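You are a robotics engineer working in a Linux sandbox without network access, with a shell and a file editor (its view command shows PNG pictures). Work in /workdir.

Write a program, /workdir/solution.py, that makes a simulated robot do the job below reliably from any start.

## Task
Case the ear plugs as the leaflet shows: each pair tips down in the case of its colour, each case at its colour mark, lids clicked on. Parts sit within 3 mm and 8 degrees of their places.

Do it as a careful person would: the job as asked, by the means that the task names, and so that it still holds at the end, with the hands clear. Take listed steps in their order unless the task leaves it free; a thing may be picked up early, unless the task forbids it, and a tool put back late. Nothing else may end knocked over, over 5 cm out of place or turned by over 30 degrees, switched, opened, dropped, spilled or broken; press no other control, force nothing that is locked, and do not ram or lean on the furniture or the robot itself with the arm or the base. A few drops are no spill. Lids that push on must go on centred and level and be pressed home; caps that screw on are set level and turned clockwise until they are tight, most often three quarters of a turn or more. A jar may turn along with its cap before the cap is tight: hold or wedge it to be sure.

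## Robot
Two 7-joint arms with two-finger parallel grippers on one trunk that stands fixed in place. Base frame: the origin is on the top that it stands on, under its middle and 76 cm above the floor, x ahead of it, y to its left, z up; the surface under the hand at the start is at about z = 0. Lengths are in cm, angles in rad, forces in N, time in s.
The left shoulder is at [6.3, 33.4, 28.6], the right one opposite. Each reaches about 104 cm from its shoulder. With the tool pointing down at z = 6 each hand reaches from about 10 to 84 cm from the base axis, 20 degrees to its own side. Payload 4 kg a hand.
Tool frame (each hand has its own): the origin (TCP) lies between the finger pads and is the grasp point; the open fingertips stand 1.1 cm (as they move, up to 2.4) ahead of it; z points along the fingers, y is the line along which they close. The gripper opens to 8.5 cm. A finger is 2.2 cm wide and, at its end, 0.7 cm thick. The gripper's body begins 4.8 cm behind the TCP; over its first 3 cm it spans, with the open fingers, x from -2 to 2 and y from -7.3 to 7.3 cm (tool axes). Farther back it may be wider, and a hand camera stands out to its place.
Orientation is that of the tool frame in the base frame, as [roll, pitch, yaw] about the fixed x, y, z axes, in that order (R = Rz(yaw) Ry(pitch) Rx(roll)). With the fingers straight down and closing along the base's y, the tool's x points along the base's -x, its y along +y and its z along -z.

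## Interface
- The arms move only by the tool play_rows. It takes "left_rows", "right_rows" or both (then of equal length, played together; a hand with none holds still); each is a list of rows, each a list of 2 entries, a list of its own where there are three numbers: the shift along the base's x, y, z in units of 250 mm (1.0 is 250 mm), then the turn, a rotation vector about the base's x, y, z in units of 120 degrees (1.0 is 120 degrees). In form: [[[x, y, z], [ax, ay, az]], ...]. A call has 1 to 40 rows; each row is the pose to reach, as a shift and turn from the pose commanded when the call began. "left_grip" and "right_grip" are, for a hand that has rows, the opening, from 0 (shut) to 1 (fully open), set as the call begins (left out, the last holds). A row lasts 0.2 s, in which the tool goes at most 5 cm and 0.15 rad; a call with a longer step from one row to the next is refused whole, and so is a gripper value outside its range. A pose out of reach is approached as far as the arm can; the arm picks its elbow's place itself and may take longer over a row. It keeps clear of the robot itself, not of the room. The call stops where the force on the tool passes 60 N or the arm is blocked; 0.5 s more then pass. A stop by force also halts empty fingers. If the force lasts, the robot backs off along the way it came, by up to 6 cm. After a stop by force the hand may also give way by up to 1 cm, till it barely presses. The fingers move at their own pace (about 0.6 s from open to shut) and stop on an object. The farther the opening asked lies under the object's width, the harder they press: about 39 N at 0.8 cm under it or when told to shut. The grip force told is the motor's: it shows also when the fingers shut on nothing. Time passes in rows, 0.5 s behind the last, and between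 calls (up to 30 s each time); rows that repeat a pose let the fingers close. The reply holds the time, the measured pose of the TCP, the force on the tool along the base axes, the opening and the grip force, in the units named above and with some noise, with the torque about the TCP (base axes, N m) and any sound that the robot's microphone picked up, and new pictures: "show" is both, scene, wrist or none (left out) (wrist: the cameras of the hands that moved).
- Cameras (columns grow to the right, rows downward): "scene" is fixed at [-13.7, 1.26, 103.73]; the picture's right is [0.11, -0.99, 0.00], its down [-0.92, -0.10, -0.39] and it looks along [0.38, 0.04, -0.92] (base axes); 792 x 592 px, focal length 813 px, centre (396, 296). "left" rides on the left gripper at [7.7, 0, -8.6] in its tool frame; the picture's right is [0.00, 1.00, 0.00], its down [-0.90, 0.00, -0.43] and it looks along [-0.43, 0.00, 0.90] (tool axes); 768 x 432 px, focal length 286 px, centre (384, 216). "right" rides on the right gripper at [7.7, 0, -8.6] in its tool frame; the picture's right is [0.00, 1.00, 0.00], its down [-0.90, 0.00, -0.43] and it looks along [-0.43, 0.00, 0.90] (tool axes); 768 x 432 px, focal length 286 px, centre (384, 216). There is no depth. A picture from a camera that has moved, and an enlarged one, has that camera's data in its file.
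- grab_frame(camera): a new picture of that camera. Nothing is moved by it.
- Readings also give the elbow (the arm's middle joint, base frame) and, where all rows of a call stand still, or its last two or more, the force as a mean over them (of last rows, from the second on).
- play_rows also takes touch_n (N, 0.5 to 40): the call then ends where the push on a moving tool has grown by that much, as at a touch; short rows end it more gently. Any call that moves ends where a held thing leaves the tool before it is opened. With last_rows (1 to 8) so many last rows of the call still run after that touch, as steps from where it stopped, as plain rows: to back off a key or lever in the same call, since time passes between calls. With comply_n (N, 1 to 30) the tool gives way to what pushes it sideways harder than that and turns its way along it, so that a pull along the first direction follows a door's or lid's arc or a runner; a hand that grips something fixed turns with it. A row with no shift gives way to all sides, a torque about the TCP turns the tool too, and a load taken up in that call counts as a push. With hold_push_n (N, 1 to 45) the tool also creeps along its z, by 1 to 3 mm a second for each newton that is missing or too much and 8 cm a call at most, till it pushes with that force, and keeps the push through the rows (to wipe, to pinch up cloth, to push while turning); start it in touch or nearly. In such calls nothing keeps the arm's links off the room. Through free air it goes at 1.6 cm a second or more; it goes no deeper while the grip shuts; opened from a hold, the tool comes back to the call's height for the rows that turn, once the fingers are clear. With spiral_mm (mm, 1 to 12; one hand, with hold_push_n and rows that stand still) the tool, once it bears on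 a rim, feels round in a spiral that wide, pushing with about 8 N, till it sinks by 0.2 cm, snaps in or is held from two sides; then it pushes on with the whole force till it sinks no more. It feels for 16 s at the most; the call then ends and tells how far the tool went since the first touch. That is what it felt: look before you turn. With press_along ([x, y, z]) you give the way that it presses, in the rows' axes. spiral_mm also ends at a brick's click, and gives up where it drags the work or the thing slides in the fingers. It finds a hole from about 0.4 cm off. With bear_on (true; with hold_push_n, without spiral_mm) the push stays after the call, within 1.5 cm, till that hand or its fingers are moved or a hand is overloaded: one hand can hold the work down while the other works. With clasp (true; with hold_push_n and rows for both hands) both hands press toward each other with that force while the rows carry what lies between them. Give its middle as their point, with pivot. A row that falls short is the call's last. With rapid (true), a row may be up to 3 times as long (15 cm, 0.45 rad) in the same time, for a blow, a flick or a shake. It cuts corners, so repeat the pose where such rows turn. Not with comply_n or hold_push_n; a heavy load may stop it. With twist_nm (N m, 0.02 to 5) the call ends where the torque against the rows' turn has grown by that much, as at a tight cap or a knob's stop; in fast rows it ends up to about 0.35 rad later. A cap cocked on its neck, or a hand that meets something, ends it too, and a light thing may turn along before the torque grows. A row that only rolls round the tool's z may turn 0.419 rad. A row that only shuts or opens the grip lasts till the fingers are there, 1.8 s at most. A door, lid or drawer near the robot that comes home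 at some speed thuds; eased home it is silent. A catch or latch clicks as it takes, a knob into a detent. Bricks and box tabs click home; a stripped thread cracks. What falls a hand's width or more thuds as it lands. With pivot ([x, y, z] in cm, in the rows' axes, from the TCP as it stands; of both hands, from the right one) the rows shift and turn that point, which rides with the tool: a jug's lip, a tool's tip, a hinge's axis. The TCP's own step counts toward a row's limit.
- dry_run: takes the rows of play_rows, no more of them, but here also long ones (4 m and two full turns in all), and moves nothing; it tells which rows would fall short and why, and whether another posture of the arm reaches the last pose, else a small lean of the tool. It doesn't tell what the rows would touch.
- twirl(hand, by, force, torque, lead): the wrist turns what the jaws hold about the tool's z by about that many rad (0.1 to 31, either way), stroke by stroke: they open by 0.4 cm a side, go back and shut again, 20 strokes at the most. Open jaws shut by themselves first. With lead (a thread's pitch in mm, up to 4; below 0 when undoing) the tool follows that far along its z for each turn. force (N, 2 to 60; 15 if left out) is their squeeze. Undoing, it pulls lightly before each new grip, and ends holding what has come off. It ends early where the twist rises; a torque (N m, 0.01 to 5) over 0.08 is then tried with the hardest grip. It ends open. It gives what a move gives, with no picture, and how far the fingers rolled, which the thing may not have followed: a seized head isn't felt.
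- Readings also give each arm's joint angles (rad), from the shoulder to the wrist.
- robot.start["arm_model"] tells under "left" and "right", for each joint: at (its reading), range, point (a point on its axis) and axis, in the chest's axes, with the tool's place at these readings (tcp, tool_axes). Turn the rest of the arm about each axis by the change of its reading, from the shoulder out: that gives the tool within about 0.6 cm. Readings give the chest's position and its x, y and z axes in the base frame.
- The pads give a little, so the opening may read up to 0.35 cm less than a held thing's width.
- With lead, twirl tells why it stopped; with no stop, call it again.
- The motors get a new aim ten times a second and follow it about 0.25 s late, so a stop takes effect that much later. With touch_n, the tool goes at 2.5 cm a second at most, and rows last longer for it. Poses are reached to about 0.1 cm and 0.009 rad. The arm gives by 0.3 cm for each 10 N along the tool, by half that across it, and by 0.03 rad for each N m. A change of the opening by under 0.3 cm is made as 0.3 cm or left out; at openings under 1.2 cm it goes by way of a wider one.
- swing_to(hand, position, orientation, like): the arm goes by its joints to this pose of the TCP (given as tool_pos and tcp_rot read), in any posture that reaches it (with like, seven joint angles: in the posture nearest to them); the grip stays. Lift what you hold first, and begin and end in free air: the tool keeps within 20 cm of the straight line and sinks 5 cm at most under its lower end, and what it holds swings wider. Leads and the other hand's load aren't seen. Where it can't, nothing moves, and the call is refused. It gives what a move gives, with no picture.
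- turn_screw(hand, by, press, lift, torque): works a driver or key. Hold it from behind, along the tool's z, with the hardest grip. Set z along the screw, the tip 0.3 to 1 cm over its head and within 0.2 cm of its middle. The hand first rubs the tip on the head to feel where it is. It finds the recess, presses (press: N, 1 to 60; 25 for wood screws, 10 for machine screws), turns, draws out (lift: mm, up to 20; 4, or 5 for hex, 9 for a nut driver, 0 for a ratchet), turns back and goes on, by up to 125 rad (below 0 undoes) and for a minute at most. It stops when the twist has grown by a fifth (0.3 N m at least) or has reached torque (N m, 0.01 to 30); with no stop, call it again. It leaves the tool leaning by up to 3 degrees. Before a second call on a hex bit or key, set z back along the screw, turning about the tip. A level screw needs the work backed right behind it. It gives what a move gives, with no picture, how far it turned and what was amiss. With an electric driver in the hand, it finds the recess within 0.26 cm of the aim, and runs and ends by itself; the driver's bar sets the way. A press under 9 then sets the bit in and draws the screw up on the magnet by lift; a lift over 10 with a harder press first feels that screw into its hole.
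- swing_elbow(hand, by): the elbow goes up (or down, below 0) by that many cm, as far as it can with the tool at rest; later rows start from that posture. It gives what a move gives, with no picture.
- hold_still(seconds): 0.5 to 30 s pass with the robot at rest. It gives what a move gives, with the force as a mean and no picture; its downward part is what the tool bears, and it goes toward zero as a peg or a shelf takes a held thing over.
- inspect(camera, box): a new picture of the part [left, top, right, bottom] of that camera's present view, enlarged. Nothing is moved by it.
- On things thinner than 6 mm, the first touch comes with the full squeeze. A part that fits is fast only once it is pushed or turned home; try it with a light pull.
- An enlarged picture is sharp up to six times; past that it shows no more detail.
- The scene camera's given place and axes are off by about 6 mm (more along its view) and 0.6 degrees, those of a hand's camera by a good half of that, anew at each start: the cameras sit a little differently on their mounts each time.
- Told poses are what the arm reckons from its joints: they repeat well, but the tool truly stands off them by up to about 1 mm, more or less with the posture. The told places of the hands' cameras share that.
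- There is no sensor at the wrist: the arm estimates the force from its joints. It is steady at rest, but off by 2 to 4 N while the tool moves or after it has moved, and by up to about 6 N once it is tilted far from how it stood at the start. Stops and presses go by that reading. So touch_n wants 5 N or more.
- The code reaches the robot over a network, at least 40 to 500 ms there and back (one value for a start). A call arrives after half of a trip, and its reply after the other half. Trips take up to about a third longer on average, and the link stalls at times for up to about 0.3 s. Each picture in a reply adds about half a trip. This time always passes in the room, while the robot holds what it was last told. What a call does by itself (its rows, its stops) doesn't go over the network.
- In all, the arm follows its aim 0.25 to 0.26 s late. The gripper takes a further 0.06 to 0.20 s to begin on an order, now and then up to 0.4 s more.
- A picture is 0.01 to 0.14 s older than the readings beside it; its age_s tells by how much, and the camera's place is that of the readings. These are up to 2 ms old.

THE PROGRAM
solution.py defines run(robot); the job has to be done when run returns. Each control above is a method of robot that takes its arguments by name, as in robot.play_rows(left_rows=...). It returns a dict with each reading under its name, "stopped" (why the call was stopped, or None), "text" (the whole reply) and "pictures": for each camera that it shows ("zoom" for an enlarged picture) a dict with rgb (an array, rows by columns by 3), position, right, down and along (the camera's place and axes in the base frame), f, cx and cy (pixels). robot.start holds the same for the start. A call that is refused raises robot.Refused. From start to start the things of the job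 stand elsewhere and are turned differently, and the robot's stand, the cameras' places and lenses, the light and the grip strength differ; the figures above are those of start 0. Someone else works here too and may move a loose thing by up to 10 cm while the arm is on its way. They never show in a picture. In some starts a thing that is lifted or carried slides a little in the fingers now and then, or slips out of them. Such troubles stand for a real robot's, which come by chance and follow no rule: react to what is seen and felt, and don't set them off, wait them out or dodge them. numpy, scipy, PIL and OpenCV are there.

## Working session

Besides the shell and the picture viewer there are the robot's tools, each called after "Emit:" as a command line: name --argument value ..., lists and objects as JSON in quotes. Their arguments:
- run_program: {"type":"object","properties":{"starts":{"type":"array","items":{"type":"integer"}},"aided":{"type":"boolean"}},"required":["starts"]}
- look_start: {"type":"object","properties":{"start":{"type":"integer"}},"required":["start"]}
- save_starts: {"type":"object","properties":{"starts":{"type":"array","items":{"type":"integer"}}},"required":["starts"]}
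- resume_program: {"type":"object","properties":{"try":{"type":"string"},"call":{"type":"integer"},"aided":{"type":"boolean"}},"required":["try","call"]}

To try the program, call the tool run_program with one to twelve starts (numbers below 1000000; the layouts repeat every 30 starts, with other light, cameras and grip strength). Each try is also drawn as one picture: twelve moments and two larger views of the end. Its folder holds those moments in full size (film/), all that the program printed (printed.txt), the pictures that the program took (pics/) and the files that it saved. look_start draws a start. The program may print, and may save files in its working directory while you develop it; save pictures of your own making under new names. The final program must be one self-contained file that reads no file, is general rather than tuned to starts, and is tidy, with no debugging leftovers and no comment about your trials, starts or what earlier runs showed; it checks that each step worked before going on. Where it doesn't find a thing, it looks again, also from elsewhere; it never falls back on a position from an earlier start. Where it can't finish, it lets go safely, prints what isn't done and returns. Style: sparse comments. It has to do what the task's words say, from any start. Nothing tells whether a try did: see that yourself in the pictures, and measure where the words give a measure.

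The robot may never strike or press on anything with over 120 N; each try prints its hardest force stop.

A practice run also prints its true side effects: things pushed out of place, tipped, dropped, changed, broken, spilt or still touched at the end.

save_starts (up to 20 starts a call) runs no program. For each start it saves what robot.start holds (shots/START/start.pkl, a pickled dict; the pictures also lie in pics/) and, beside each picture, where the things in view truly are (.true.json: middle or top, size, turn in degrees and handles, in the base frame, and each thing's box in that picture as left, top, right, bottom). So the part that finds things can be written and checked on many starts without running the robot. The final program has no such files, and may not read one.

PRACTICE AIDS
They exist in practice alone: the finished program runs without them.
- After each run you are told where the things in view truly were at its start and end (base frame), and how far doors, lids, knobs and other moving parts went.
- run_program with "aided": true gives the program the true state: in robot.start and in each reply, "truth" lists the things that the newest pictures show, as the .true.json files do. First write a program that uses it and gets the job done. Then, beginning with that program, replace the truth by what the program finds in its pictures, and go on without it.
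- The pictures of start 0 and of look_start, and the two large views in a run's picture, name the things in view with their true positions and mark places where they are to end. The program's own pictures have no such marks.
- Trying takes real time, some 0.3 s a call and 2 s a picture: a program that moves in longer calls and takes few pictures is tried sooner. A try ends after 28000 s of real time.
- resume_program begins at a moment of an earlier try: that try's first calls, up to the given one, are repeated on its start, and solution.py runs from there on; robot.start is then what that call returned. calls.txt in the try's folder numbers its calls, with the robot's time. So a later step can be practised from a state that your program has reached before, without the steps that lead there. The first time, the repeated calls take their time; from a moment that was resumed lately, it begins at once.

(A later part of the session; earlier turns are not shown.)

```bash
cd /workdir; cat src/f_plan.py
```

```text
# ---------------------------------------------------------------- grasps and clearance

FAR = 2.5
HOVER = 3.5
WIDTH_OF_STEM = 0.55


def grown(boxes, margin):
    boxes = np.array(boxes).reshape(-1, 4, 4)
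    boxes[:, :3, :3] *= 1 + margin / np.linalg.norm(boxes[:, :3, :3], axis=1, keepdims=True)
    return boxes


def gaps(A, B):
    """For each box of B, how far at least it is from all boxes of A, up to FAR. Below 0 they overlap."""
    A = np.reshape(A, (-1, 4, 4))
    apart = A[:, None, :3, 3] - B[:, :3, 3]
    i, j = np.nonzero((abs(apart) - abs(A[:, None, :3, :3]).sum(3) - abs(B[:, :3, :3]).sum(2)).max(2) < FAR)
    edges = np.concatenate([A[i, :3, :3], B[j, :3, :3]], 2)
    sides = unit(edges.transpose(0, 2, 1))
    axes = np.concatenate([sides, np.cross(sides[:, :3, None], sides[:, None, 3:]).reshape(-1, 9, 3)], 1)
    along = abs(axes @ apart[i, j, :, None])[..., 0] - abs(axes @ edges).sum(2)
    least = np.full(len(B), FAR)
    np.minimum.at(least, j, ((along - 1e-4) / (norm(axes) + 1e-9)).max(1))
    return least


def gripper(opening):
    return np.concatenate([fingers(opening), HAND])


def lowest(boxes):
    return np.min(boxes[:, 2, 3] - abs(boxes[:, 2, :3]).sum(1))


def backed_off(T, by):
    """The pose drawn back upward, square to the line along which the fingers close."""
    return shifted(T, by * unit(Z - T[:3, 1] * T[2, 1]))


def spot_under(shape, T):
    """The point under a shape's middle, just below its lowest point."""
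    return np.r_[apply(T, Z * shape.middle)[:2], apply(T, np.vstack(shape.pieces))[:, 2].min() - 0.05]


def resting_at(spot, shape, T):
    return shifted(T, spot - spot_under(shape, T))


def crowding(T, width, opening, obstacles):
    """How tight it is for the hand to come down to a pose and shut there; infinite if it would touch."""
    swept = [backed_off(T, by) @ gripper(opening) for by in (0, 1.5, HOVER, 7)]
    swept += [T @ fingers(w) for w in (width, (width + opening) / 2)]
    room = gaps(np.concatenate(swept), obstacles)
    return np.sum(np.maximum(0, 1 - room / 0.8) ** 2) if room.min() > 0 else np.inf


@dataclass
class Grasp:
    """The tool's pose in a thing's frame, once the shutting fingers have turned the thing by twist.

    Only some grasps let the thing be put in its place.
    """
    pose: np.ndarray
    twist: np.ndarray
    width: float
    cost: float
    seats: bool


def grasps(thing):
    up = thing.pose[2, :3]
    found = []

    def add(tip, closing, approach, width, cost, seats, twist=0.0):
        tilt = angle(-approach, up)
        if tilt < rad(62) and abs(closing @ up) < 0.6:
            T = pose(tip - approach * fingertip(width), np.c_[np.cross(closing, approach), closing, approach])
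            turned = nudged(np.eye(4), np.r_[0, 0, 0, up * twist], Z * thing.shape.middle)
            found.append(Grasp(T, turned, width, cost + 2 * abs(twist) + (tilt / rad(50)) ** 2, seats))

    leans = rad(np.arange(-60, 61, 10))
    standing = thing.tilt < rad(45)
    if thing.kind == "plug":
        sides, twists, asides = [(Y, 1.2), (-Y, 1.2)], rad((0, 20, -20, 35, -35)), (0, 0.4, -0.4, 0.8, -0.8)
        turns = np.arange(0, 360, 15) if standing else (90, 270, 80, 100, 260, 280)
        shifts = (0, 0.35, -0.35) if standing else (0, 0.25, -0.25, 0.5, -0.5, 0.75, -0.75)
        for a, lean, aside, higher in itertools.product(rad(turns), leans[1:-1], shifts, (0, 0.25)):
            closing = turn(Z * a) @ X
            approach = turn(closing * lean) @ -Z
            tip = Z * (max(1.9, 1.7 + 0.56 * np.tan(abs(lean))) + higher) + aside * np.cross(closing, approach)
            cost = (lean / rad(45)) ** 2 + abs(aside) + 4 * higher + 2 * abs(closing @ up)
            add(tip, closing, approach, WIDTH_OF_STEM, cost, True)
    else:
        sides, twists, asides = [(Y, 3.2), (-Y, 3.2), (X, 5.4), (-X, 5.4)], (0,), (0,)
        sides += [] if standing else [(Z, 2.3), (-Z, 2.3)]
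        for (closing, width), lean, aside, higher in itertools.product(sides if standing else [], leans[2:-2],
                                                                       (0, 1, -1), (0, 0.35)):
            height = (0.9 if thing.kind == "case" else 0.55) + higher + 1.1 * np.sin(abs(lean))
            tip = Z * height + np.cross(closing, Z) * aside * (1.0 if width < 4 else 0.4)
            cost = (lean / rad(35)) ** 2 + 0.8 * abs(aside) + 6 * higher
            add(tip, closing, turn(closing * lean) @ -Z, width, cost, width < 4)
    for (closing, width), lean, aside, twist, depth in itertools.product([] if standing else sides, leans, asides,
                                                                         twists, (0.25, 0.05)):
        approach = turn(closing * lean) @ unit(closing * (closing @ up) - up)
        tip = Z * thing.shape.middle + depth * approach + aside * np.cross(closing, approach)
        add(tip, closing, approach, width, abs(aside) + 2 * (depth < 0.1) + 6 * abs(closing[2]), False, twist)
    if thing.kind == "plug" and abs(up[2]) < 0.3:
        along = unit(Z - up * up[2])
        samples = np.random.default_rng(0).uniform(-1, 1, (2500, 5)) * (np.pi, 0.5, 0.2, 1, 0.13)
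        for a, lean, cant, aside, depth in samples:
            closing = turn(up * a) @ unit(along + up * cant)
            approach = turn(closing * lean) @ unit(closing * (closing @ up) - up)
            tip = Z * PLUG.middle - (0.32 + depth) * up + aside * np.cross(closing, approach)
            cost = 1.5 + abs(aside) + 4 * abs(np.sin(a)) + 6 * abs(cant) - 4 * depth
            add(tip, closing, approach, 1.2 + 1.75 * abs(np.cos(a)), cost, False)
    return sorted(found, key=lambda grasp: grasp.cost)


@dataclass
class Plan:
    cost: float
    arm: Arm
    thing: Thing
    grasp: Grasp
    opening: float
    goal: np.ndarray

    @property
    def pick(self):
        return self.thing.pose @ self.grasp.twist @ self.grasp.pose


def plans(thing, goals, obstacles, arms, reluctance):
    """Ways to move a thing to one of the (pose, cost) pairs that goals gives for a grasp."""
    found = []
    for grasp in grasps(thing):
        if len({id(plan.grasp) for plan in found}) > 8 and grasp.cost + 0.6 > min(plan.cost for plan in found):
            break
        pick, options = thing.pose @ grasp.twist @ grasp.pose, goals(grasp)
        able = [arm for arm in arms if options and max(arm.strain(pick), arm.strain(backed_off(pick, 7))) < 1]
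        if not able:
            continue
        tight, opening = min((crowding(pick, grasp.width, grasp.width + slack, obstacles) + extra, grasp.width + slack)
                             for slack, extra in ((1.5, 0), (0.8, 0.6)))
        for goal, extra in options if tight < np.inf else []:
            place = goal @ grasp.pose
            cost = grasp.cost + tight + extra + crowding(place, grasp.width, grasp.width + 1, obstacles)
            for arm in able if cost < np.inf else []:
                strains = np.array([arm.strain(pick), arm.strain(place), arm.strain(shifted(place, Z * HOVER))])
                travel = abs(arm.split(pick)[3] - arm.split(place)[3]) / 15
                if strains.max() < 1:
                    found.append(Plan(cost + reluctance(arm, pick) + strains @ strains + travel,
                                      arm, thing, grasp, opening, goal))
    return found
```

```bash
cd /workdir; cat src/g_job.py
```

```text
# ---------------------------------------------------------------- the job

@dataclass(eq=False)
class Step:
    """One part to put in its place. The place is given in the stand's frame."""
    kind: str
    colour: str
    case: str
    place: np.ndarray
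    done: bool = False

    @property
    def name(self):
        return f"{self.colour} {self.kind}"


class Job:
    def __init__(self, robot):
        self.arms = [Arm(robot, "right"), Arm(robot, "left")]
        self.arm = self.stand = self.board = self.leaflet = None
        self.steps, self.loose, self.failures, self.taken = [], [], [], []
        self.held = self.held_pose = self.held_width = None
        self.stands = {}
        self.surveys = {arm: 0 for arm in self.arms}
        self.last_seen = {}

    # ---- what stands where

    def placed(self):
        return [Thing(step.kind, step.colour, self.stand @ step.place) for step in self.steps if step.done]

    def columns(self, top):
        return [pose((*arm.shoulder[:2], 0)) @ B for arm in self.arms for B in drum(4.8, (0, top))]

    def obstacles(self, spared=None, margin=0.12, gone=()):
        """Everything the hand must keep off. What lies beyond the board's surroundings counts as taken."""
        boxes = [box((-99, 199), (-199, 199), (-9, 0)), *grown(self.columns(34) + [MAST], 0.3)]
        if self.board is not None:
            beyond = self.board @ BEYOND
            boxes += [*(beyond if spared is None else beyond[gaps(spared.boxes, beyond) > 1]),
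                      *self.board @ np.array(BOARD.boxes), self.stand @ STAND.boxes[0]]
            boxes += [B for thing in self.loose + self.placed() if thing not in (spared, *gone) for B in thing.boxes]
        if self.leaflet is not None:
            boxes += [*grown(self.leaflet @ LEAFLET.boxes[0], 0.4)]
        return grown(boxes, margin)

    # ---- getting about

    def load(self):
        """Boxes of the held thing in the tool frame, also where it would be if it slid down."""
        if self.held is None:
            return np.zeros((0, 4, 4))
        slid = shifted(self.held_pose, -0.7 * self.arm.pose[2, :3])
        return np.array([T @ B for T in (self.held_pose, slid) for B in self.held.shape.boxes])

    def ways_out(self, T, body, level):
        """Lists of poses that lead from a pose to the air over the stand, where the hand may straighten up."""
        x, y = self.stand[:2, 3]

        def straight(S):
            S = pose(S[:3, 3], tool_axes(self.arm.split(T)[3]))
            return shifted(S, Z * (level - lowest(S @ body)))

        ways = [[T], [T, straight(T)]]
        for span in (10, 99):
            over = pose((x, np.clip(T[1, 3], y - span, y + span), T[2, 3]), T[:3, :3])
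            ways += [[T, over], [T, over, straight(over)]]
        return ways

    def route(self, target, opening=None, spared=None):
        """The shortest of some free ways to a pose, if need be through the air over the stand; or None."""
        arm, obstacles = self.arm, self.obstacles(spared)
        body = np.concatenate([gripper(arm.opening), gripper(opening or arm.opening), self.load()])
        routes = []
        for level in (7.5, 11, 16) if self.held is None else (4.2, 4.9, 5.6, 6.8, 7.5, 11, 16):
            ends = [shifted(T, Z * max(0, level - lowest(T @ body))) for T in (arm.aim, target)]
            for out, back in itertools.product(*(self.ways_out(T, body, level) for T in ends)):
                route = [*out, *back[::-1], target]
                routes.append((3 * level + len(route) + norm(np.diff([T[:3, 3] for T in route], axis=0)).sum(), route))

        def free(route):
            way = arm.path(route, 2.0)[len(arm.path(route[:1], 2.0)):]
            wanted = np.minimum(0.6, gaps([T @ body for T in (route[0], target)], obstacles) - 0.05)
            return (all(arm.strain(T) < 1.25 for T in way[::3])
                    and (gaps([T @ body for T in way], obstacles) > wanted).all())

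        clear = filter(free, (route for _, route in sorted(routes, key=lambda r: r[0])))
        return next((route for route in itertools.islice(clear, 30) if arm.reaches(*route)), None)

    def travel(self, target, opening=None, spared=None, offsets=()):
        """Goes to a pose in free air; given offsets, to the one beside it that leaves most room, if any will do."""
        arm, obstacles = self.arm, self.obstacles(spared)
        body = np.concatenate([gripper(arm.opening), self.load()])
        beside = [(min(1.5, gaps(T @ body, obstacles).min()), T) for T in map(partial(shifted, target), offsets)]
        beside = (T for room, T in sorted(beside, key=lambda option: -option[0])
                  if room > 0.5 and arm.strain(T) < 0.9 and arm.reaches(shifted(arm.aim, Z * 5), T))
        for T in itertools.chain(beside, [target]):
            route = self.route(T, opening, spared)
            if route is not None:
                return arm.move(*route, step=4.0 if self.held is None else 3.0, opening=opening)
        raise Failed("there is no free way")

    def over_stand(self, x, y, z, heading, lean=0):
        return pose((self.stand[0, 3] + x, self.stand[1, 3] + y, z), tool_axes(rad(heading), rad(lean)))

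    def use(self, arm):
        """Makes this arm the one at work, with the other parked."""
        if arm is not self.arm:
            self.put_arm_away()
            arm.unpark(self.stand[:3, 3])
            self.arm = arm
            arm.move(self.over_stand(1, 0, 30, 90 * arm.side))
        if arm not in self.stands:
            self.calibrate()
        self.stand = self.stands[arm]

    def put_arm_away(self):
        if not self.arm.parked:
            self.travel(self.over_stand(1, 0, 24, 90 * self.arm.side), FULL_OPENING)
            self.arm.park()

    # ---- looking

    def find_stand(self):
        arm = self.arm
        for x, y in ((27, 0), (27, -12), (27, 12), (34, 0), (22, 0)):
            high = pose((x, y, max(24, arm.aim[2, 3])), tool_axes(arm.side * np.pi / 2, rad(10)))
            arm.move(shifted(arm.aim, Z * (high[2, 3] - arm.aim[2, 3])), high, opening=FULL_OPENING)
            arm.move(shifted(high, Z * (24 - high[2, 3])))
            (stand,), score = spot_stand([arm.look()], Chart((8, 52), (-38, 38)), rad(np.arange(-24, 25, 3)))
            if score > 0.55:
                self.stand = stand
                return
        raise Failed("the stand isn't in sight")

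    def calibrate(self):
        arm, home = self.arm, 90 * self.arm.side
        for height in (9.5, 11.5, 13):
            views = []
            for x, y, z, heading, lean in ((6, 8, 23, -home, 0), (0, -4, height, -home, 0), (1, 0, height + 3, 180, 0),
                                           (0, -6, height, home, 0), (2, 5, height, home, 0),
                                           (-3, 13, 16, home, 25), (6, -9, 16, home, 25)):
                T = self.over_stand(x, y * arm.side, z, heading, lean)
                if arm.reaches(T):
                    arm.move(T, opening=FULL_OPENING)
                    views.append(arm.look().without([B for thing in self.placed() for B in thing.boxes], 0.5))
            stand, score = calibrate(arm, self.stand, views)
            if score > 0.6:
                self.stand = self.stands[arm] = stand
                arm.calibrated = True
                return views
            arm.mount = arm.mount if arm.calibrated else np.eye(4)
            self.find_stand()
        raise Failed("the hand's camera doesn't make out the stand")

    def list_steps(self, views):
        """The leaflet's order: cases, then the pairs of plugs, then the lids. The marks tell the places."""
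        strength = np.zeros((4, 4))
        for view, (k, y) in itertools.product(views, enumerate(PLACES)):
            rgb, seen = view.sample(view.project([apply(self.stand, [(MARK_X, y + d, 0) for d in (-1, 0, 1)])]))
            strength[k, :3] += [np.sum(cue(rgb, colour) * seen) for colour in COLOURS[:3]]
        order = max(itertools.permutations(range(4)), key=lambda order: strength[order, range(4)].sum())
        seats = {colour: pose((POCKET_X, PLACES[k], -POCKET_DEPTH), turn(Z * np.pi / 2))
                 for colour, k in zip(COLOURS, order)}
        self.steps = [Step("case", c, c, seats[c]) for c in COLOURS]
        self.steps += [Step("plug", c, c, seats[c] @ pose((x, 0, PLUG_SEAT)))
                       for c in COLOURS for x in (HOLE_X, -HOLE_X)]
        self.steps += [Step("lid", "clear", c, seats[c] @ pose(Z * LID_SEAT)) for c in COLOURS]

    def survey(self, arm):
        """Looks over the half of the bench across from this arm, from other places each time."""
        self.use(arm)
        turn_no, views = self.surveys[arm], []
        self.surveys[arm] += 1
        for k in range(-2, 6):
            T = self.over_stand(-3 if (k + turn_no) % 2 else 7, -arm.side * (7.5 * k - 2 + 3 * (turn_no % 3)),
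                                (16, 18, 14)[turn_no % 3], 90 * arm.side, 25)
            if arm.strain(T) < 1 and arm.reaches(T):
                arm.move(T) if views else self.travel(T, FULL_OPENING)
                views.append(arm.look())
        if self.board is None:
            under_stand = self.stand @ pose((3.2, 0, BOARD_TOP - STAND_TOP))
            self.board = fit(BOARD, under_stand, views, "any", (1, 0.6, 0.3), FLAT)[0]
        if self.leaflet is None:
            self.leaflet = find_leaflet(self.stand, views)
        self.take_stock(views, np.sort(self.stand[1, 3] + arm.side * np.array([14, -52])))

    def take_stock(self, views, span):
        chart = Chart((7, self.stand[0, 3] + 27), span)
        screens = self.columns(18) + ([] if self.leaflet is None else [self.leaflet @ LEAFLET.boxes[0]])
        over_stand = chart.covered([self.stand @ STAND.boxes[0]], 1)
        over_racks = chart.covered(self.board @ np.array(BOARD.boxes[1:]), 0.5)
        floors = [(0, ~chart.covered(screens, 0.2)), (2.2, over_stand | over_racks), (3.9, over_stand)]
        views = [view.without(screens, 0.3) for view in views]
        mark = box((MARK_X - 0.45, MARK_X + 0.45), (-2.5, 2.5), (-0.01, 0.01))
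        marks = {step.colour: [self.stand @ shifted(mark, Y * step.place[1, 3])] for step in self.steps[:4]}
        found, placed = [], self.placed()
        for kind, colour in dict.fromkeys((step.kind, step.colour) for step in self.steps):
            count = self.wanted(f"{colour} {kind}")
            if count:
                lost = f"{colour} {kind}" in self.last_seen
                alike = (colour,) if kind != "lid" else ("white", "clear")
                known = [B for thing in found + placed if thing.colour in alike for B in thing.boxes]
                if kind != "case":
                    known += marks.get(colour, marks["white"] if lost else [self.stand @ STAND.boxes[0]])
                found += search(kind, colour, count, chart, [view.without(known, 0.25) for view in views],
                                floors if lost else floors[:1], lost)
        for thing in self.loose:
            showing = [view for view in views if view.shows(thing.centre)]
            if all(norm(thing.centre - other.centre) > 1.2 for other in found) and (
                    len(showing) < 2 or thing.score > 0.6 and measure(thing, showing).score > 0.5):
                found.append(thing)
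        self.loose = []
        for thing in sorted(found, key=lambda thing: -thing.score):
            doubled = thing.score < 0.6 and any(gaps(thing.boxes, other.boxes).min() < -0.2 for other in self.loose)
            if not doubled and sum(other.name == thing.name for other in self.loose) < self.wanted(thing.name):
                self.loose.append(thing)

    def wanted(self, name):
        return sum(step.name == name and not step.done for step in self.steps)

    def candidates(self, step):
        """The loose things that would do for a step. Looks for them while some are unaccounted for."""
        def known(least):
            return [thing for thing in self.loose if thing.name == step.name and thing.score > least]

        hint = self.last_seen.get(step.name)
        order = sorted(self.arms, key=lambda arm: self.surveys[arm] if hint is None
                       else arm.side * (hint[1] - self.stand[1, 3]))
        for k, arm in enumerate(order * 3):
            if (len(known(0.5)) >= self.wanted(step.name) if k < 2 else known(0.6 if k < 4 else 0)):
                break
            self.survey(arm)
        if not known(0):
            raise Missing(f"no {step.name} is in sight")
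        return known(0.6) or known(0)

    def lose(self, thing, why):
        self.last_seen[thing.name] = thing.centre
        self.loose = [other for other in self.loose if other is not thing]
        raise Failed(f"the {thing.name} {why}")

    # ---- choosing a way

    def seat_goals(self, step, grasp):
        if not grasp.seats:
            return []
        seat = self.stand @ step.place
        if step.kind != "plug":
            return [(seat @ pose(R=turn(Z * a)), 0) for a in (0, np.pi)]
        pads = lowest(grasp.pose @ fingers(grasp.width)[:2])
        drop = max(0.25, 2.05 - pads)
        closing = np.arctan2(grasp.pose[1, 1], grasp.pose[0, 1])
        return [(seat @ pose(Z * drop, turn(Z * (a - closing))), drop + 0.5 * abs(np.cos(a)))
                for a in rad((90, 270, 45, 135, 225, 315, 0, 180)) if drop < 1.15]

    def spare_goals(self, thing, spots, grasp):
        """Poses on a free spot of the board, the thing turned a quarter toward upright if it had tumbled."""
        up, closing = thing.pose[2, :3], grasp.pose[:3, 1]
        if thing.kind == "plug":
            ups = [] if grasp.seats and thing.tilt > rad(45) else [up]
        else:
            ups = [Z] if up[2] > -0.7 else [np.cross(closing, Z), np.cross(Z, closing)]
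            ups = [np.round(up)] if abs(closing[2]) > 0.9 else ups
        goals = []
        for up, spot, a in itertools.product(ups, spots, rad((0, 90, 180, 270))):
            R = turn(swing(unit(up), Z))
            T = resting_at(spot, thing.shape, pose(R=turn(Z * (a - heading_of(R @ grasp.pose[:3, :3]))) @ R))
            tilt = angle(T[:3, :3] @ grasp.pose[:3, 2], -Z)
            if tilt < rad(62) and abs(up @ closing) < 0.2:
                goals.append((T, (tilt / rad(50)) ** 2 + (abs(up[0]) + 2 * abs(T[0, 2])) * (thing.kind != "plug")))
        return goals

    def free_spots(self, thing):
        obstacles = np.array([*self.obstacles(thing), *self.taken])
        spots = [apply(self.board, (x, y, 0)) for x in (-7, -3, 1, 5) for y in range(-30, 31, 3)
                 if any(count and arm.side * y <= 0 for arm, count in self.surveys.items())]
        room = [gaps(pose(spot) @ box((-2.5, 2.5), (-2.5, 2.5), (FAR, FAR + 1)), obstacles).min() for spot in spots]
        costs = 0.01 * norm(spots - self.stand[:3, 3]) - np.round(room, 1)
        return [spots[k] for k in np.argsort(costs)[:3]]

    def reluctance(self, arm, pick):
        """The cost of changing arms, and of trying again much the same as has failed."""
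< truncated lines 286-312 >
... self.candidates(step), Thing(step.kind, step.colour, self.stand @ step.place)
        things = [thing for thing in self.loose if gaps(thing.boxes, seat.boxes).min() < 0.4] or things

        def tasks():
            for direct in (not aside_first, aside_first):
                yield [thing for thing in things if thing.name == step.name or not direct], direct
            yield from (([other], False) for thing in things for other in self.in_the_way(thing))

        for movers, direct in tasks():
            stand, known = self.stand, {}
            options = [plan for thing in movers for plan in self.options(thing, step if direct else None)]
            options.sort(key=lambda plan: plan.cost - 2 * plan.thing.score)
            for arm in dict.fromkeys(plan.arm for plan in options):
                own = (plan for plan in options if plan.arm is arm and (direct or self.leads_on(plan, known)))
                out_of_reach = []
                for plan in itertools.islice((plan for plan in own if id(plan.grasp) not in out_of_reach), 20):
                    self.use(arm)
                    rise = shifted(arm.aim, Z * 5)
                    pick, place = ([backed_off(T, by) for by in (7, 0, 7)]
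                                   for T in (plan.pick, plan.goal @ plan.grasp.pose))
                    if not (arm.reaches(rise, *pick) and self.route(pick[0], plan.opening, plan.thing)):
                        out_of_reach.append(id(plan.grasp))
                    elif arm.reaches(rise, *pick, *place):
                        plan.goal = self.stand @ inv(stand) @ plan.goal
                        return plan, direct
        things[0].score, self.last_seen[things[0].name] = 0.45, things[0].centre
        raise Failed(f"the {things[0].name} can't be got at")

    # ---- handling

    def line_up(self, plan):
        """Hovers over the thing and measures it from there; false if the plan no longer fits."""
        arm, thing = self.arm, plan.thing
        aside = 3.5 * unit(np.cross(plan.pick[:3, 1], Z))
        self.travel(backed_off(plan.pick, 7), plan.opening, thing, (aside, -aside))
        views = [arm.look(thing.centre, 9)]
        if thing.score < 0.6 and measure(thing, views).score < 0.6:
            self.lose(thing, "isn't where it seemed to be")
        arm.move(backed_off(plan.pick, HOVER))
        views.append(arm.look(thing.centre, 8))
        seen = measure(thing, views)
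        if agreement(thing.shape, seen.pose, views[1:], thing.colour) < 0.3:
            self.lose(thing, "isn't where it was")
        planned = plan.pick
        thing.pose, thing.score = seen.pose, seen.score
        change = inv(planned) @ plan.pick
        return (norm(change[:3, 3]) < 1.2 and norm(rotvec(change[:3, :3])) < rad(14)
                and crowding(plan.pick, plan.grasp.width, plan.opening, self.obstacles(thing, 0.03)) < np.inf
                and arm.reaches(backed_off(plan.pick, HOVER), plan.pick, shifted(plan.pick, Z * 5)))

    def take(self, plan):
        arm, thing, pick = self.arm, plan.thing, plan.pick
        arm.move(backed_off(pick, HOVER - 0.5))
        arm.attempt(backed_off(pick, 0.6), pick, step=0.45, touch_n=8)
        if norm(arm.pose[:3, 3] - pick[:3, 3]) < 0.3:
            arm.grip(0)
        least, most = (0.3, plan.opening - 0.3) if thing.kind == "plug" else plan.grasp.width + np.array([-0.45, 0.45])
        if not least < arm.opening < most:
            arm.grip(plan.opening)
            arm.move(backed_off(arm.aim, HOVER + 1), step=1.5)
            self.lose(thing, "wasn't caught")
        self.loose.remove(thing)
        self.held, self.held_pose, self.held_width = thing, inv(plan.grasp.pose), arm.opening
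        self.held_pose[[0, 2], 3] = (inv(arm.pose) @ thing.pose @ plan.grasp.twist)[[0, 2], 3]
        arm.move(shifted(arm.aim, Z * HOVER), step=1.5)

    def check_hold(self):
        """Measures how the thing sits between the fingers by now."""
        arm, thing = self.arm, self.held
        if not self.holding():
            raise Failed(f"the {thing.name} slipped out")
        T = arm.pose @ self.held_pose
        view = arm.look(apply(T, Z * thing.shape.middle), 5 if thing.kind == "plug" else 8)
        self.held_pose = inv(arm.pose) @ measure_held(thing, T, view)

    def check_stand(self):
        """Makes sure that the stand hasn't been moved, as far as it is in sight."""
        screens = [B for thing in self.placed() for B in thing.boxes] + list(self.arm.pose @ self.load())
        view = self.arm.look().without(screens, 0.2)
        if find_edges(STAND, self.stand, view, "any", 0.1)[4] > 0.25:
            stand, score = fit(STAND, self.stand, [view], "any", (0.35, 0.2, 0.12, 0.1), (1, 1, 1e-3, 1e-4, 1e-4, 0.01))
            if score < 0.4 or norm(stand[:3, 3] - self.stand[:3, 3]) > 0.3:
                self.stands = {}
                raise Failed("the stand has moved")

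    def holding(self):
        return self.held is not None and self.arm.opening > 0.35 * self.held_width

    def height_over(self, T):
        return (self.arm.pose @ self.held_pose - T)[2, 3]

    def lower(self, T, past):
        """Lowers the held thing to a pose and a little past it, feeling for a touch."""
        arm, place = self.arm, T @ inv(self.held_pose)
        arm.move(shifted(place, Z * HOVER), step=2.0)
        if arm.attempt(shifted(place, Z * 1.0), step=0.5, touch_n=8):
            arm.attempt(shifted(place, -Z * past), step=0.2, touch_n=8)

    def let_go(self):
        arm, thing = self.arm, self.held
        self.held = None
        arm.grip(arm.opening + 1)
        arm.move(shifted(arm.aim, Z * (HOVER + 0.5)), step=1.5)
        return thing

    def send_home(self, kind, goal, feel):
        """Lowers the held thing into its place, or so far that it will drop in; false if it doesn't get there."""
        arm = self.arm
        arm.clicked = False
        self.lower(goal, {"case": 0.15, "plug": 0.0, "lid": 0.1}[kind])
        if kind == "lid" and 0.2 < self.height_over(goal) < 0.8:
            arm.press(15)
            if feel and self.height_over(goal) > 0.3:
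                arm.feel_in(15)
                self.stands = {}
        return self.height_over(goal) < {"case": 1.2, "plug": 0.7, "lid": 0.3}[kind] or arm.clicked

    def press_lid(self, goal):
        """Presses a lid home with the shut fingertips, unless it stands too high. Gives by how much it does."""
        arm = self.arm
        touch = pose(apply(goal, Z * (2 * LID.middle + fingertip(0))), tool_axes(arm.split(arm.aim)[3]))
        arm.move(shifted(touch, Z * 1.5), step=2.0, opening=0)
        arm.attempt(shifted(touch, -Z * 0.6), step=0.2, touch_n=8)
        proud = (arm.pose - touch)[2, 3]
        if proud < 0.55:
            arm.press(32)
            if not arm.clicked:
                arm.press(45)
        proud = (arm.pose - touch)[2, 3]
        arm.move(shifted(touch, Z * 3), step=1.5)
        return proud

    def put_in(self, step, plan):
        arm = self.arm
        if step.kind == "plug" and arm.opening > WIDTH_OF_STEM + 0.13:
            raise Failed(f"the {step.name} isn't held by its stem")
        for attempt in range(3):
            self.travel(shifted(plan.goal @ inv(self.held_pose), Z * HOVER), offsets=(-7.7 * X, 5.5 * X))
            self.check_hold()
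            self.check_stand()
            if not self.send_home(step.kind, plan.goal, attempt > 0):
                on_stems = step.kind == "lid" and attempt > 0 and abs(self.height_over(plan.goal) - 1.7) < 0.3
                arm.move(shifted(arm.aim, Z * HOVER), step=1.5)
                if on_stems:
                    self.held_pose = turned_over(self.held_pose)
                    raise Failed("the lid seems to be upside down")
                continue
            thing = self.let_go()
            thing.pose = plan.goal
            if step.kind != "lid":
                step.done = self.sits(step)
                return step.done or self.lose(thing, "doesn't sit right")
            proud = self.press_lid(plan.goal)
            if proud < (0.3 if arm.clicked else 0.1):
                step.done = True
                return arm.clicked or print(f"The {step.case} lid is pressed down, but no click was heard.")
            thing.pose = shifted(plan.goal, Z * proud)
            self.loose.append(thing)
            arm.move(backed_off(plan.pick, HOVER + 1), opening=plan.opening)
            self.take(plan)
        self.stands = {}
        raise Failed(f"the {self.held.name} doesn't go home")

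    def sits(self, step, least=0.62):
        """Whether the camera sees a case or plug in its place. A case that has lodged is taken up again."""
        seat = self.stand @ step.place
        view = self.arm.look(apply(seat, Z * (STEM if step.kind == "plug" else CASE).middle), 7)
        if step.kind == "plug":
            slide = (0.3, 0.3, 1e-3, 1e-4, 1e-4, 1e-4)
            hole = fit(HOLE, seat, [view], "any", (0.4, 0.25, 0.15, 0.1), slide)[0]
            T, score = fit(STEM, hole, [view], "any", (0.25, 0.15, 0.1, 0.07), slide)
            return score > least and norm(T[:3, 3] - hole[:3, 3]) < 0.3
        case = Thing("case", step.colour, *fit(CASE_TOP, seat, [view], step.colour, (0.6, 0.4, 0.25, 0.15, 0.1, 0.07),
                                               (0.5, 0.5, 0.5, 0.2, 0.2, 0.05)))
        off = case.pose[:3, 3] - seat[:3, 3]
        if case.score > 0.55 and (case.tilt > rad(5) or off[2] > 0.35 or norm(off[:2]) > 0.42):
            inward = case.pose[:3, 2] if case.tilt > rad(7) else -off
            step.place = inv(self.stand) @ shifted(seat, 0.13 * unit(inward * (1, 1, 0)))
            self.loose.append(case)
            raise Failed(f"the {case.name} lodged on the pocket's rim")
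        return case.score > 0.55

    def sits_after_all(self, step):
        """Has a fresh look at the place of a case or plug that went missing close to it."""
        seat, hint = self.stand @ step.place, self.last_seen.get(step.name)
        if step.kind == "lid" or hint is None or norm(hint[:2] - seat[:2, 3]) > 4:
            return False
        if any(thing.name == step.name and norm(thing.centre[:2] - seat[:2, 3]) < 4 for thing in self.loose):
            return False
        self.stands = {}
        self.use(self.arm)
        poses = [pose(apply(self.stand @ step.place, Z * 8.5), tool_axes(rad(heading), rad(lean)))
                 for heading in (90 * self.arm.side, -90 * self.arm.side, 180) for lean in (0, 15)]
        self.travel(min(poses, key=self.arm.strain), 3.0)
        return self.sits(step, 0.73) or step.kind == "plug" and self.clear_hole(step)

    def clear_hole(self, step):
        """Shuts the fingers over a hole, since a plug that lies on a case of its own colour hardly shows."""
        arm, seat = self.arm, self.stand @ step.place
        T = min((pose(apply(seat, Z * (2.05 + fingertip(0))), tool_axes(rad(a))) for a in (90, 270)), key=arm.strain)
        self.travel(shifted(T, Z * HOVER), 4.5)
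        if arm.attempt(T, step=0.45, touch_n=8):
            arm.grip(0)
        if 0.3 < arm.opening < 4:
            self.held, self.held_width = Thing("plug", step.colour, seat, 0.55), arm.opening
            self.held_pose = inv(arm.pose) @ seat
        arm.move(shifted(T, Z * HOVER), step=1.5)
        if self.held is not None:
            raise Failed(f"the {step.name} lay askew on its case")

    def put_aside(self, goal):
        shape = self.held.shape
        self.travel(shifted(goal @ inv(self.held_pose), Z * HOVER))
        self.check_hold()
        goal = resting_at(spot_under(shape, goal), shape, self.arm.aim @ self.held_pose)
        self.lower(goal, 0.15)
        if self.height_over(goal) > 1:
            self.arm.move(shifted(self.arm.aim, Z * HOVER), step=1.5)
            self.taken.append(pose(goal[:3, 3]) @ box((-2, 2), (-2, 2), (0, 2.5)))
            raise Failed("the spare spot is taken")
        thing = self.let_go()
        thing.pose = goal
        self.loose.append(tidied(thing))

    def recover(self):
        """Empties the hand, setting down what it holds, and raises it."""
        arm, thing = self.arm, self.held
        if self.holding():
            T = arm.pose @ self.held_pose
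            for goal in [resting_at(spot, thing.shape, T) for spot in self.free_spots(thing)] + [thing.pose]:
                with contextlib.suppress(Failed):
                    if self.holding():
                        self.put_aside(goal)
        if self.held is not None:
            if self.holding():
                arm.attempt(shifted(arm.aim, -Z * arm.aim[2, 3]), step=0.5, touch_n=7)
            self.last_seen[thing.name], self.held = arm.pose[:3, 3], None
            arm.grip(arm.opening + 1)
        if not arm.parked:
            up = shifted(arm.aim, Z * max(0, 12 - arm.aim[2, 3]))
            inward = np.cross(Z, unit(self.stand[:3, 3] - up[:3, 3]))
            leaning = (pose(up[:3, 3], turn(inward * a) @ up[:3, :3]) for a in (0, 0.15, 0.3, -0.15))
            arm.attempt(next(filter(arm.reaches, leaning), up), step=2.0)

    def carry_out(self, step):
        self.failures, mishap = [], False
        for attempt in range(12):
            plan = None
            try:
                step.done, mishap = mishap and self.sits_after_all(step), False
                if not step.done:
                    plan, direct = self.choose(step, aside_first=len(self.failures) > 1 and attempt % 4 == 3)
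                    if self.line_up(plan):
                        self.take(plan)
                        self.put_in(step, plan) if direct else self.put_aside(plan.goal)
            except Failed as failure:
                print(f"{step.case} {step.kind}: {failure}")
                mishap = plan is not None
                self.failures += [plan] if mishap else []
                self.recover()
                if isinstance(failure, Missing):
                    return
            if step.done:
                return

    def work(self):
        self.arms[1].park()
        self.find_stand()
        self.arm.fence = self.stand[1, 3] - 32  # keeps the forearm off what stands to the right
        self.list_steps(self.calibrate())
        self.survey(self.arm)
        for kind in SHAPES:
            for k, step in 2 * [(k, step) for k, step in enumerate(self.steps) if step.kind == kind]:
                due = all(other.done for other in self.steps[:k] if other.case == step.case and other.kind != kind)
                if due and not step.done:
                    self.carry_out(step)
            self.stands = {}
        self.put_arm_away()


def run(robot):
    job = Job(robot)
    try:
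        job.work()
    except Exception as failure:
        print(f"Stopped: {failure}.")
            job.recover()
    undone = [f"{step.case} {step.kind}" for step in job.steps if not step.done]
    print("Not done: " + (", ".join(undone) or "everything") if undone or not job.steps else "All done.")
```

```bash
cd /workdir; grep -n "red plug" runs/040_start38/out.txt | head -30; sed -n '/def reluctance/,/def tasks/p' src/g_job.py; cat src/b_parts.py
```

```text
39:[158 144s] == red plug
44:[225 217s]   seen red plug [ 35.09 -20.51   2.4 ] tilt 0 sc 0.97 | err [ 0.09  0.09 -0.  ] ttilt 0 dyaw 0.0
46:[234 227s]   held red plug [22.91  5.47  8.  ] tilt 0 sc 0.61 | err [ 0.01  0.07 -0.1 ] ttilt 1 dyaw 0.0 moved [ 0.02 -0.   -0.13] w 0.52
50:[241 235s]   sits True [-0.03  0.09] red plug [30.59  5.49  4.4 ] tilt 0 sc 0.91 | err [ 0.09 -0.01 -0.  ] ttilt 0 dyaw 0.0
51:[241 235s] == red plug
53:[252 248s]   seen red plug [ 22.98 -37.58   2.4 ] tilt 0 sc 0.94 | err [ 0.08  0.02 -0.  ] ttilt 0 dyaw 0.0
59:[283 272s]   FAIL the red plug can't be got at w 8.51
61:[311 296s]   FAIL the red plug can't be got at w 8.51
64:[339 321s]   FAIL the red plug can't be got at w 8.51
67:[366 344s]   FAIL the red plug can't be got at w 8.51
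70:[390 367s]   FAIL the red plug can't be got at w 8.51
73:[419 393s]   FAIL the red plug can't be got at w 8.51
76:[443 416s]   FAIL the red plug can't be got at w 8.51
78:[471 440s]   FAIL the red plug can't be got at w 8.51
81:[499 465s]   FAIL the red plug can't be got at w 8.51
84:[526 489s]   FAIL the red plug can't be got at w 8.51
87:[550 511s]   FAIL the red plug can't be got at w 8.51
171:[904 961s] == red plug
172:[904 961s]   FAIL the red plug can't be got at w 1.48
174:[932 983s]   FAIL the red plug can't be got at w 8.51
177:[960 1007s]   FAIL the red plug can't be got at w 8.51
    def reluctance(self, arm, pick):
        """The cost of changing arms, and of trying again much the same as has failed."""
        changes = [inv(pick) @ plan.pick for plan in self.failures if plan.arm is arm]
        return 1.5 * (arm is not self.arm) + sum(norm(T[:3, 3]) < 3 and norm(rotvec(T[:3, :3])) < 0.5 for T in changes)

    def leads_on(self, plan, known):
        """Whether a plug that is put aside can be seated from there. One with its tip up will topple."""
        thing, key = plan.thing, tuple(plan.goal[:3, 2:].round(1).flat)
        if thing.kind == "plug" and thing.tilt < rad(105) and key not in known:
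            step = next(step for step in self.steps if step.name == thing.name and not step.done)
            ways = plans(tidied(Thing(thing.kind, thing.colour, plan.goal)), partial(self.seat_goals, step),
                         self.obstacles(thing), self.arms, lambda *_: 0)
            known[key] = len({id(way.grasp) for way in ways}) > 3
        return known.get(key, True)

    def options(self, thing, step=None, gone=()):
        """Plans that take a thing to a step's place or, with no step, to a spare spot."""
        goals = partial(self.seat_goals, step) if step else partial(self.spare_goals, thing, self.free_spots(thing))
        return plans(thing, goals, self.obstacles(thing, gone=gone), self.arms, self.reluctance)

    def in_the_way(self, thing):
        """The parts next to a thing, the nearest first, if it could be taken with them gone."""
        near = [other for other in self.loose if other is not thing and norm(other.centre - thing.centre) < 8]
        near.sort(key=lambda other: norm(other.centre - thing.centre))
        return near if near and self.options(thing, gone=near) else []

    def choose(self, step, aside_first):
        """The best plan that an arm can carry out, and whether it ends in the step's place."""
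        things, seat = self.candidates(step), Thing(step.kind, step.colour, self.stand @ step.place)
        things = [thing for thing in self.loose if gaps(thing.boxes, seat.boxes).min() < 0.4] or things

        def tasks():


# ---------------------------------------------------------------- shapes

COLOURS = ("red", "teal", "purple", "white")
BOARD_TOP, STAND_TOP = 0.9, 3.1
PLACES = (9.3, 3.1, -3.1, -9.3)
MARK_X, POCKET_X, POCKET_DEPTH = -1.48, 1.2, 0.7
HOLE_X, PLUG_SEAT, LID_SEAT = 1.15, 0.5, 1.8
CUBE = np.array(list(itertools.product((-1.0, 1.0), repeat=3)))


def box(x, y, z):
    """A box, as the matrix that takes the cube from -1 to 1 there."""
    spans = np.array([x, y, z], float)
    return pose(spans.mean(1), np.diag((spans[:, 1] - spans[:, 0]) / 2))


def bar(a, b, half_x, half_y):
    """A box from a to b, both in the y-z plane."""
    a, b = np.array(a), np.array(b)
    return pose((a + b) / 2, np.c_[X * half_x, np.cross(unit(b - a), X) * half_y, (b - a) / 2])


def drum(radius, z):
    """Boxes that together make an eight-sided column."""
    slab = box((-radius, radius), (-0.41 * radius, 0.41 * radius), z)
    return [pose(R=turn(Z * a)) @ slab for a in rad((0, 45, 90, 135))]


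def ring(half_x, half_y, radius, z, at=(0, 0)):
    points = []
    for k, (sx, sy) in enumerate(((1, 1), (-1, 1), (-1, -1), (1, -1))):
        a = (k + np.linspace(0, 1, 6)) * np.pi / 2
        points.append(np.c_[at[0] + sx * (half_x - radius) + radius * np.cos(a),
                            at[1] + sy * (half_y - radius) + radius * np.sin(a), np.full(6, z)])
    return np.vstack(points)


def circle(radius, z, at=(0, 0)):
    a = np.linspace(0, 2 * np.pi, 20, endpoint=False)
    return np.c_[at[0] + radius * np.cos(a), at[1] + radius * np.sin(a), np.full(20, z)]


def lathe(*profile):
    return np.vstack([circle(r, z) for z, r in profile])


@dataclass
class Shape:
    """Convex pieces make the silhouette; rims are flat outlines that face up. The origin is at the foot."""
    pieces: list
    rims: list
    boxes: list
    middle: float


CASE = Shape([np.vstack([ring(2.7, 1.6, 0.55, 0.05), ring(2.7, 1.6, 0.55, 1.75)]),
              np.vstack([ring(2.5, 1.4, 0.45, 1.8), ring(2.5, 1.4, 0.45, 2.15), ring(2.35, 1.3, 0.35, 2.3)])],
             [(circle(0.78, 2.3, (x, 0)), "dark") for x in (-HOLE_X, HOLE_X)],
             [box((-2.7, 2.7), (-1.6, 1.6), (0, 1.8)), box((-2.5, 2.5), (-1.4, 1.4), (1.8, 2.3))], 1.15)
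CASE_TOP = Shape([np.vstack([ring(2.7, 1.6, 0.55, z) for z in (0.6, 1.75)]), CASE.pieces[1]], CASE.rims, [], 1.15)
LID = Shape([np.vstack([ring(2.7, 1.6, 0.55, 0), ring(2.7, 1.6, 0.55, 2.1), ring(2.5, 1.4, 0.35, 2.3)])],
            [], [box((-2.7, 2.7), (-1.6, 1.6), (0, 2.3))], 1.15)
PLUG = Shape([lathe((0, 0.18), (0.45, 0.375), (0.93, 0.515), (1.47, 0.62)),
              lathe((1.47, 0.3), (2.95, 0.3), (3.0, 0.25))], [],
             [box((-0.55, 0.55), (-0.55, 0.55), (0.2, 1.55)), box((-0.3, 0.3), (-0.3, 0.3), (0, 3))], 1.5)
HOLE = Shape([], [(circle(0.78, 2.3 - PLUG_SEAT), "dark")], [], 2.3 - PLUG_SEAT)
STEM = Shape([lathe((1.75, 0.3), (2.95, 0.3), (3.0, 0.25))], [], [], 2.5)
STAND = Shape([np.vstack([ring(4.16, 13.01, 0.6, 0), ring(4.2, 13.1, 0.6, -2.2)])],
              [(ring(0.45, 2.5, 0.2, 0, (MARK_X, y)), "any") for y in PLACES],
              [box((-4.2, 4.2), (-13.1, 13.1), (-2.2, 0))], 0.0)
BOARD = Shape([], [(ring(12, 35, 0.01, 0), "any")],
              [box((-12, 12), (-35, 35), (-2, 0))] +
              [box((x - 1.25, x + 1.25), (-33.4, -17.2), (0, 1.9)) for x in (-6.2, 0.2)], 0.0)
LEAFLET = Shape([], [], [pose(R=turn(Y * rad(20))) @ box((0, 3), (-21, 21), (0, 28.5))], 0.0)
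MAST = box((-12, 8.5), (-5, 5), (0, 99))
BEYOND = np.array([box((21, 60), (-60, 60), (-1, 6)), box((-9, 60), (43, 60), (-1, 4)),
                   box((12, 60), (-60, -39), (-1, 4)), box((-9, 60), (-80, -54), (-1, 42))])
SHAPES = {"case": CASE, "plug": PLUG, "lid": LID}


@dataclass(eq=False)
class Thing:
    kind: str
    colour: str
    pose: np.ndarray
    score: float = 0.0

    @property
    def shape(self):
        return SHAPES[self.kind]

    @property
    def centre(self):
        return apply(self.pose, Z * self.shape.middle)

    @property
    def tilt(self):
        return angle(self.pose[:3, 2], Z)

    @property
    def boxes(self):
        return self.pose @ np.array(self.shape.boxes)

    @property
    def name(self):
        return f"{self.colour} {self.kind}"


FULL_OPENING = 8.5


def fingertip(opening):
    """How far the fingertips stand ahead of the TCP."""
    return np.sqrt(5.75 ** 2 - (opening / 2 - 0.55) ** 2) - 3.36


def fingers(opening):
    """Boxes of the two fingers in the tool frame; the pads come first."""
    w, tip = opening / 2, fingertip(opening)
    one = [box((-1.1, 1.1), (w, w + 0.7), (tip - 3.8, tip)),
           box((-0.75, 0.75), (w + 0.7, w + 1.3), (tip - 3.8, tip - 1.15)),
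           box((-1.9, 1.9), (w + 0.1, w + 1.25), (tip - 5.1, tip - 3.9)),
           bar((0, w + 0.7, tip - 4.5), (0, 1.3, -7.7), 1.9, 0.6),
           bar((0, w + 1.0, tip - 4.3), (0, w + 2.4, tip - 6.3), 1.35, 0.6),
           bar((0, w + 2.4, tip - 6.1), (0, 3.6 + 0.7 * w, -8.0), 1.35, 0.65)]
    return np.array([mirror @ part for part in one for mirror in (np.eye(4), np.diag([1.0, -1, 1, 1]))])


HAND = np.array([box((-3.8, 3.8), (-4.3, 4.3), (-14, -7)), *drum(4.2, (-33, -14)),
                 pose((7.7, 0, -8.6), turn(Y * rad(-25.5))) @ box((-1.7, 1.7), (-2.3, 2.3), (-3, 0.3))])
```

```bash
cd /workdir; cat src/e_arm.py; ls runs/040_start38 runs/040_start38/film | head -40
```

```text
# ---------------------------------------------------------------- arms

def wrist_of(T):
    return T[:3, 3] - 31.3 * T[:3, 2]


class Arm:
    def __init__(self, robot, name):
        self.robot, self.name = robot, name
        self.side = 1 if name == "left" else -1
        self.shoulder = np.add(robot.start["arm_model"][name]["point"][1], robot.start["chest position"])
        self.mount, self.fence = np.eye(4), -np.inf
        self.calibrated = self.parked = self.clicked = False
        self.read(robot.start)
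        self.aim = self.pose
        self.lens = robot.start["pictures"][name]
        self.camera = inv(self.pose) @ camera_pose(self.lens)

    def read(self, reply):
        self.reply = reply
        R = Rotation.from_euler("xyz", reply[self.name + "_tcp_rot"]).as_matrix()
        self.pose = pose(reply[self.name + "_tool_pos"], R)
        self.opening = reply[self.name + "_grip_width"]
        self.roll = reply[self.name + "_joint angles"][6]
        self.clicked |= any(sound in str(reply.get("heard")) for sound in ("snap", "click"))

    def look(self, at=None, height=7.0):
        """A new view; given a point, it is enlarged to about that many cm round it."""
        if at is None:
            reply = self.robot.grab_frame(camera=self.name)
        else:
            q = apply(inv(self.pose @ self.camera @ self.mount), at)
            size = np.array(self.lens["rgb"].shape[1::-1])
            half = size * np.clip(height * self.lens["f"] / q[2] / size[1], 1 / 5, 1) / 2
            middle = np.clip(q[:2] / q[2] * self.lens["f"] + size / 2, half, size - half)
            reply = self.robot.inspect(camera=self.name, box=[int(v) for v in (*(middle - half), *(middle + half))])
        return View(next(iter(reply["pictures"].values())), self)

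    def bearing(self, p):
        return np.arctan2(p[1] - self.shoulder[1], p[0] - self.shoulder[0])

    def split(self, T, roll=0.0):
        """Position, heading and lean of a pose. The heading is wound as the last joint allows."""
        lean = swing(-Z, T[:3, 2])
        heading = heading_of(turn(-lean) @ T[:3, :3] @ DOWN)
        middle = self.bearing(wrist_of(T)) - np.pi - self.side * roll
        heading += 2 * np.pi * np.round((middle - heading) / (2 * np.pi))
        return np.r_[T[:3, 3], heading, lean]

    def strain(self, T):
        """0 well inside the arm's reach, 1 and more at its limits. The wrist keeps to the left of the fence."""
        wrist = wrist_of(T)
        stretch = norm(wrist - self.shoulder)
        roll = abs(self.split(T)[3] + np.pi - self.bearing(wrist))
        return max(0, (stretch - 67) / 5.5, (31 - stretch) / 5.5, (roll - rad(145)) / rad(22),
                   1 + (self.fence - wrist[1]) / 5)

    def path(self, poses, step=4.0, turn_step=0.12):
        """Poses, a row apart, from the present aim through the given ones."""
        rows, a = [], self.split(self.aim, self.roll)
        for T in poses:
            d = self.split(T) - a
            if norm(d[:3]) < 12 and abs(abs(d[3]) - 2 * np.pi) < 0.3:
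                d[3] -= np.sign(d[3]) * 2 * np.pi
            n = int(np.ceil(max(norm(d[:3]) / step, (abs(d[3]) + norm(d[4:])) / turn_step, 1)))
            for k in range(1, n + 1):
                q = a + d * k / n
                rows.append(pose(q[:3], turn(q[4:]) @ tool_axes(q[3])))
            a = a + d
        return rows

    def rows(self, poses):
        rows, last = [], np.zeros(3)
        for T in poses:
            v = rotvec(T[:3, :3] @ self.aim[:3, :3].T)
            last = min(v, v - 2 * np.pi * unit(v), key=lambda w: norm(w - last))
            rows.append([((T[:3, 3] - self.aim[:3, 3]) / 25).tolist(), (last / rad(120)).tolist()])
        return {self.name + "_rows": rows}

    def reaches(self, *poses):
        try:
            return "fall short" not in self.robot.dry_run(**self.rows(self.path(poses, 30, 1.0)[:40]))["text"]
        except self.robot.Refused:
            return False

    def play(self, poses, opening=None, **options):
        """Plays one call; false if it was stopped or fell short."""
        if opening is not None:
            options[self.name + "_grip"] = float(np.clip(opening / FULL_OPENING, 0, 1))
        try:
            self.read(self.robot.play_rows(**self.rows(poses), **options))
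        except self.robot.Refused as refusal:
            raise Failed(f"a move was refused: {refusal}")
        arrived = not self.reply["stopped"] and "short by" not in self.reply["text"]
        if "row's line" in self.reply["text"]:
            way = unit(poses[-1][:3, 3] - self.aim[:3, 3])
            self.aim = shifted(poses[-1], way * (way @ (self.pose - poses[-1])[:3, 3]))
        else:
            self.aim = poses[-1] if arrived and "hold_push_n" not in options else self.pose
        return arrived

    def turning(self, T):
        """How much the hand turns from the aim to a pose, above all against the arm's upright plane."""
        a, b = (turn(-Z * self.bearing(wrist_of(S))) @ S[:3, :3] for S in (self.aim, T))
        return max(norm(rotvec(T[:3, :3] @ self.aim[:3, :3].T)) / 2, norm(rotvec(a @ b.T)) + 2 * angle(a[:, 2], b[:, 2]))

    def raise_elbow(self):
        along = unit(wrist_of(self.pose) - self.shoulder)
        out, up = (v - along * (along @ v) for v in (self.reply[self.name + "_elbow"] - self.shoulder, Z))
        rise = norm(out) * unit(up)[2] - out[2]
        if rise > 0.1 * norm(out) + 0.5:
            with contextlib.suppress(self.robot.Refused):
                self.read(self.robot.swing_elbow(hand=self.name, by=float(rise)))
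                self.aim = self.pose if self.reply["stopped"] else self.aim

    def attempt(self, *poses, step=4.0, opening=None, **options):
        """Turns are made in stages with the elbow raised between, since they let it drift out into the room."""
        rows = self.path(poses, step)
        rows += rows[-1:]
        while rows:
            turns = [self.turning(T) for T in rows[:40]]
            n = next((k for k, a in enumerate(turns) if k and a > 1.4), len(turns))
            if max(turns) > 0.5:
                self.raise_elbow()
            if not self.play(rows[:n], opening, **options):
                return False
            rows, opening = rows[n:], None
        return True

    def move(self, *poses, **options):
        """Moves in free air. The aim is kept from drifting off the pose that the arm tells."""
        if not self.attempt(*poses, **options):
            raise Failed(f"the {self.name} arm didn't get there: {self.reply['stopped'] or 'out of reach'}")
        off = (self.pose - self.aim)[:3, 3]
        self.aim = shifted(self.aim, off * (1 if norm(off) > 0.3 else 0.25))

    def grip(self, opening):
        self.play([self.aim], opening)

    def feel_in(self, force):
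        """Feels round for the opening that the held thing bears on, and pushes it in."""
        self.play([self.aim] * 3, hold_push_n=force, spiral_mm=3, press_along=[0, 0, -1])

    def press(self, force):
        self.attempt(shifted(self.aim, -Z * force / 13), step=0.2, touch_n=force)
        self.attempt(shifted(self.aim, Z * (self.pose - self.aim)[2, 3]))

    def arc(self, start, end):
        return [pose(np.r_[self.shoulder[:2], 51] + turn(Z * a) @ X * 31, tool_axes(a - 0.75 * np.pi))
                for a in np.linspace(start, end, 6)]

    def park(self):
        """Swings the hand high up and out to its own side, out of the other arm's way."""
        if not self.parked:
            self.move(shifted(self.aim, Z * max(0, 30 - self.aim[2, 3])),
                      *self.arc(self.bearing(self.aim[:3, 3]), self.side * np.pi / 2))
            self.parked = True

    def unpark(self, toward):
        if self.parked:
            self.parked = False
            self.move(*self.arc(self.side * np.pi / 2, self.bearing(toward)))
runs/040_start38:
calls.txt
film
film.png
log.pkl
out.txt
pics
printed.txt
solution.py
trace.pkl

runs/040_start38/film:
00_0s.png
01_39s.png
02_76s.png
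03_114s.png
04_162s.png
05_233s.png
06_328s.png
07_460s.png
08_631s.png
09_741s.png
10_872s.png
11_1007s.png
```

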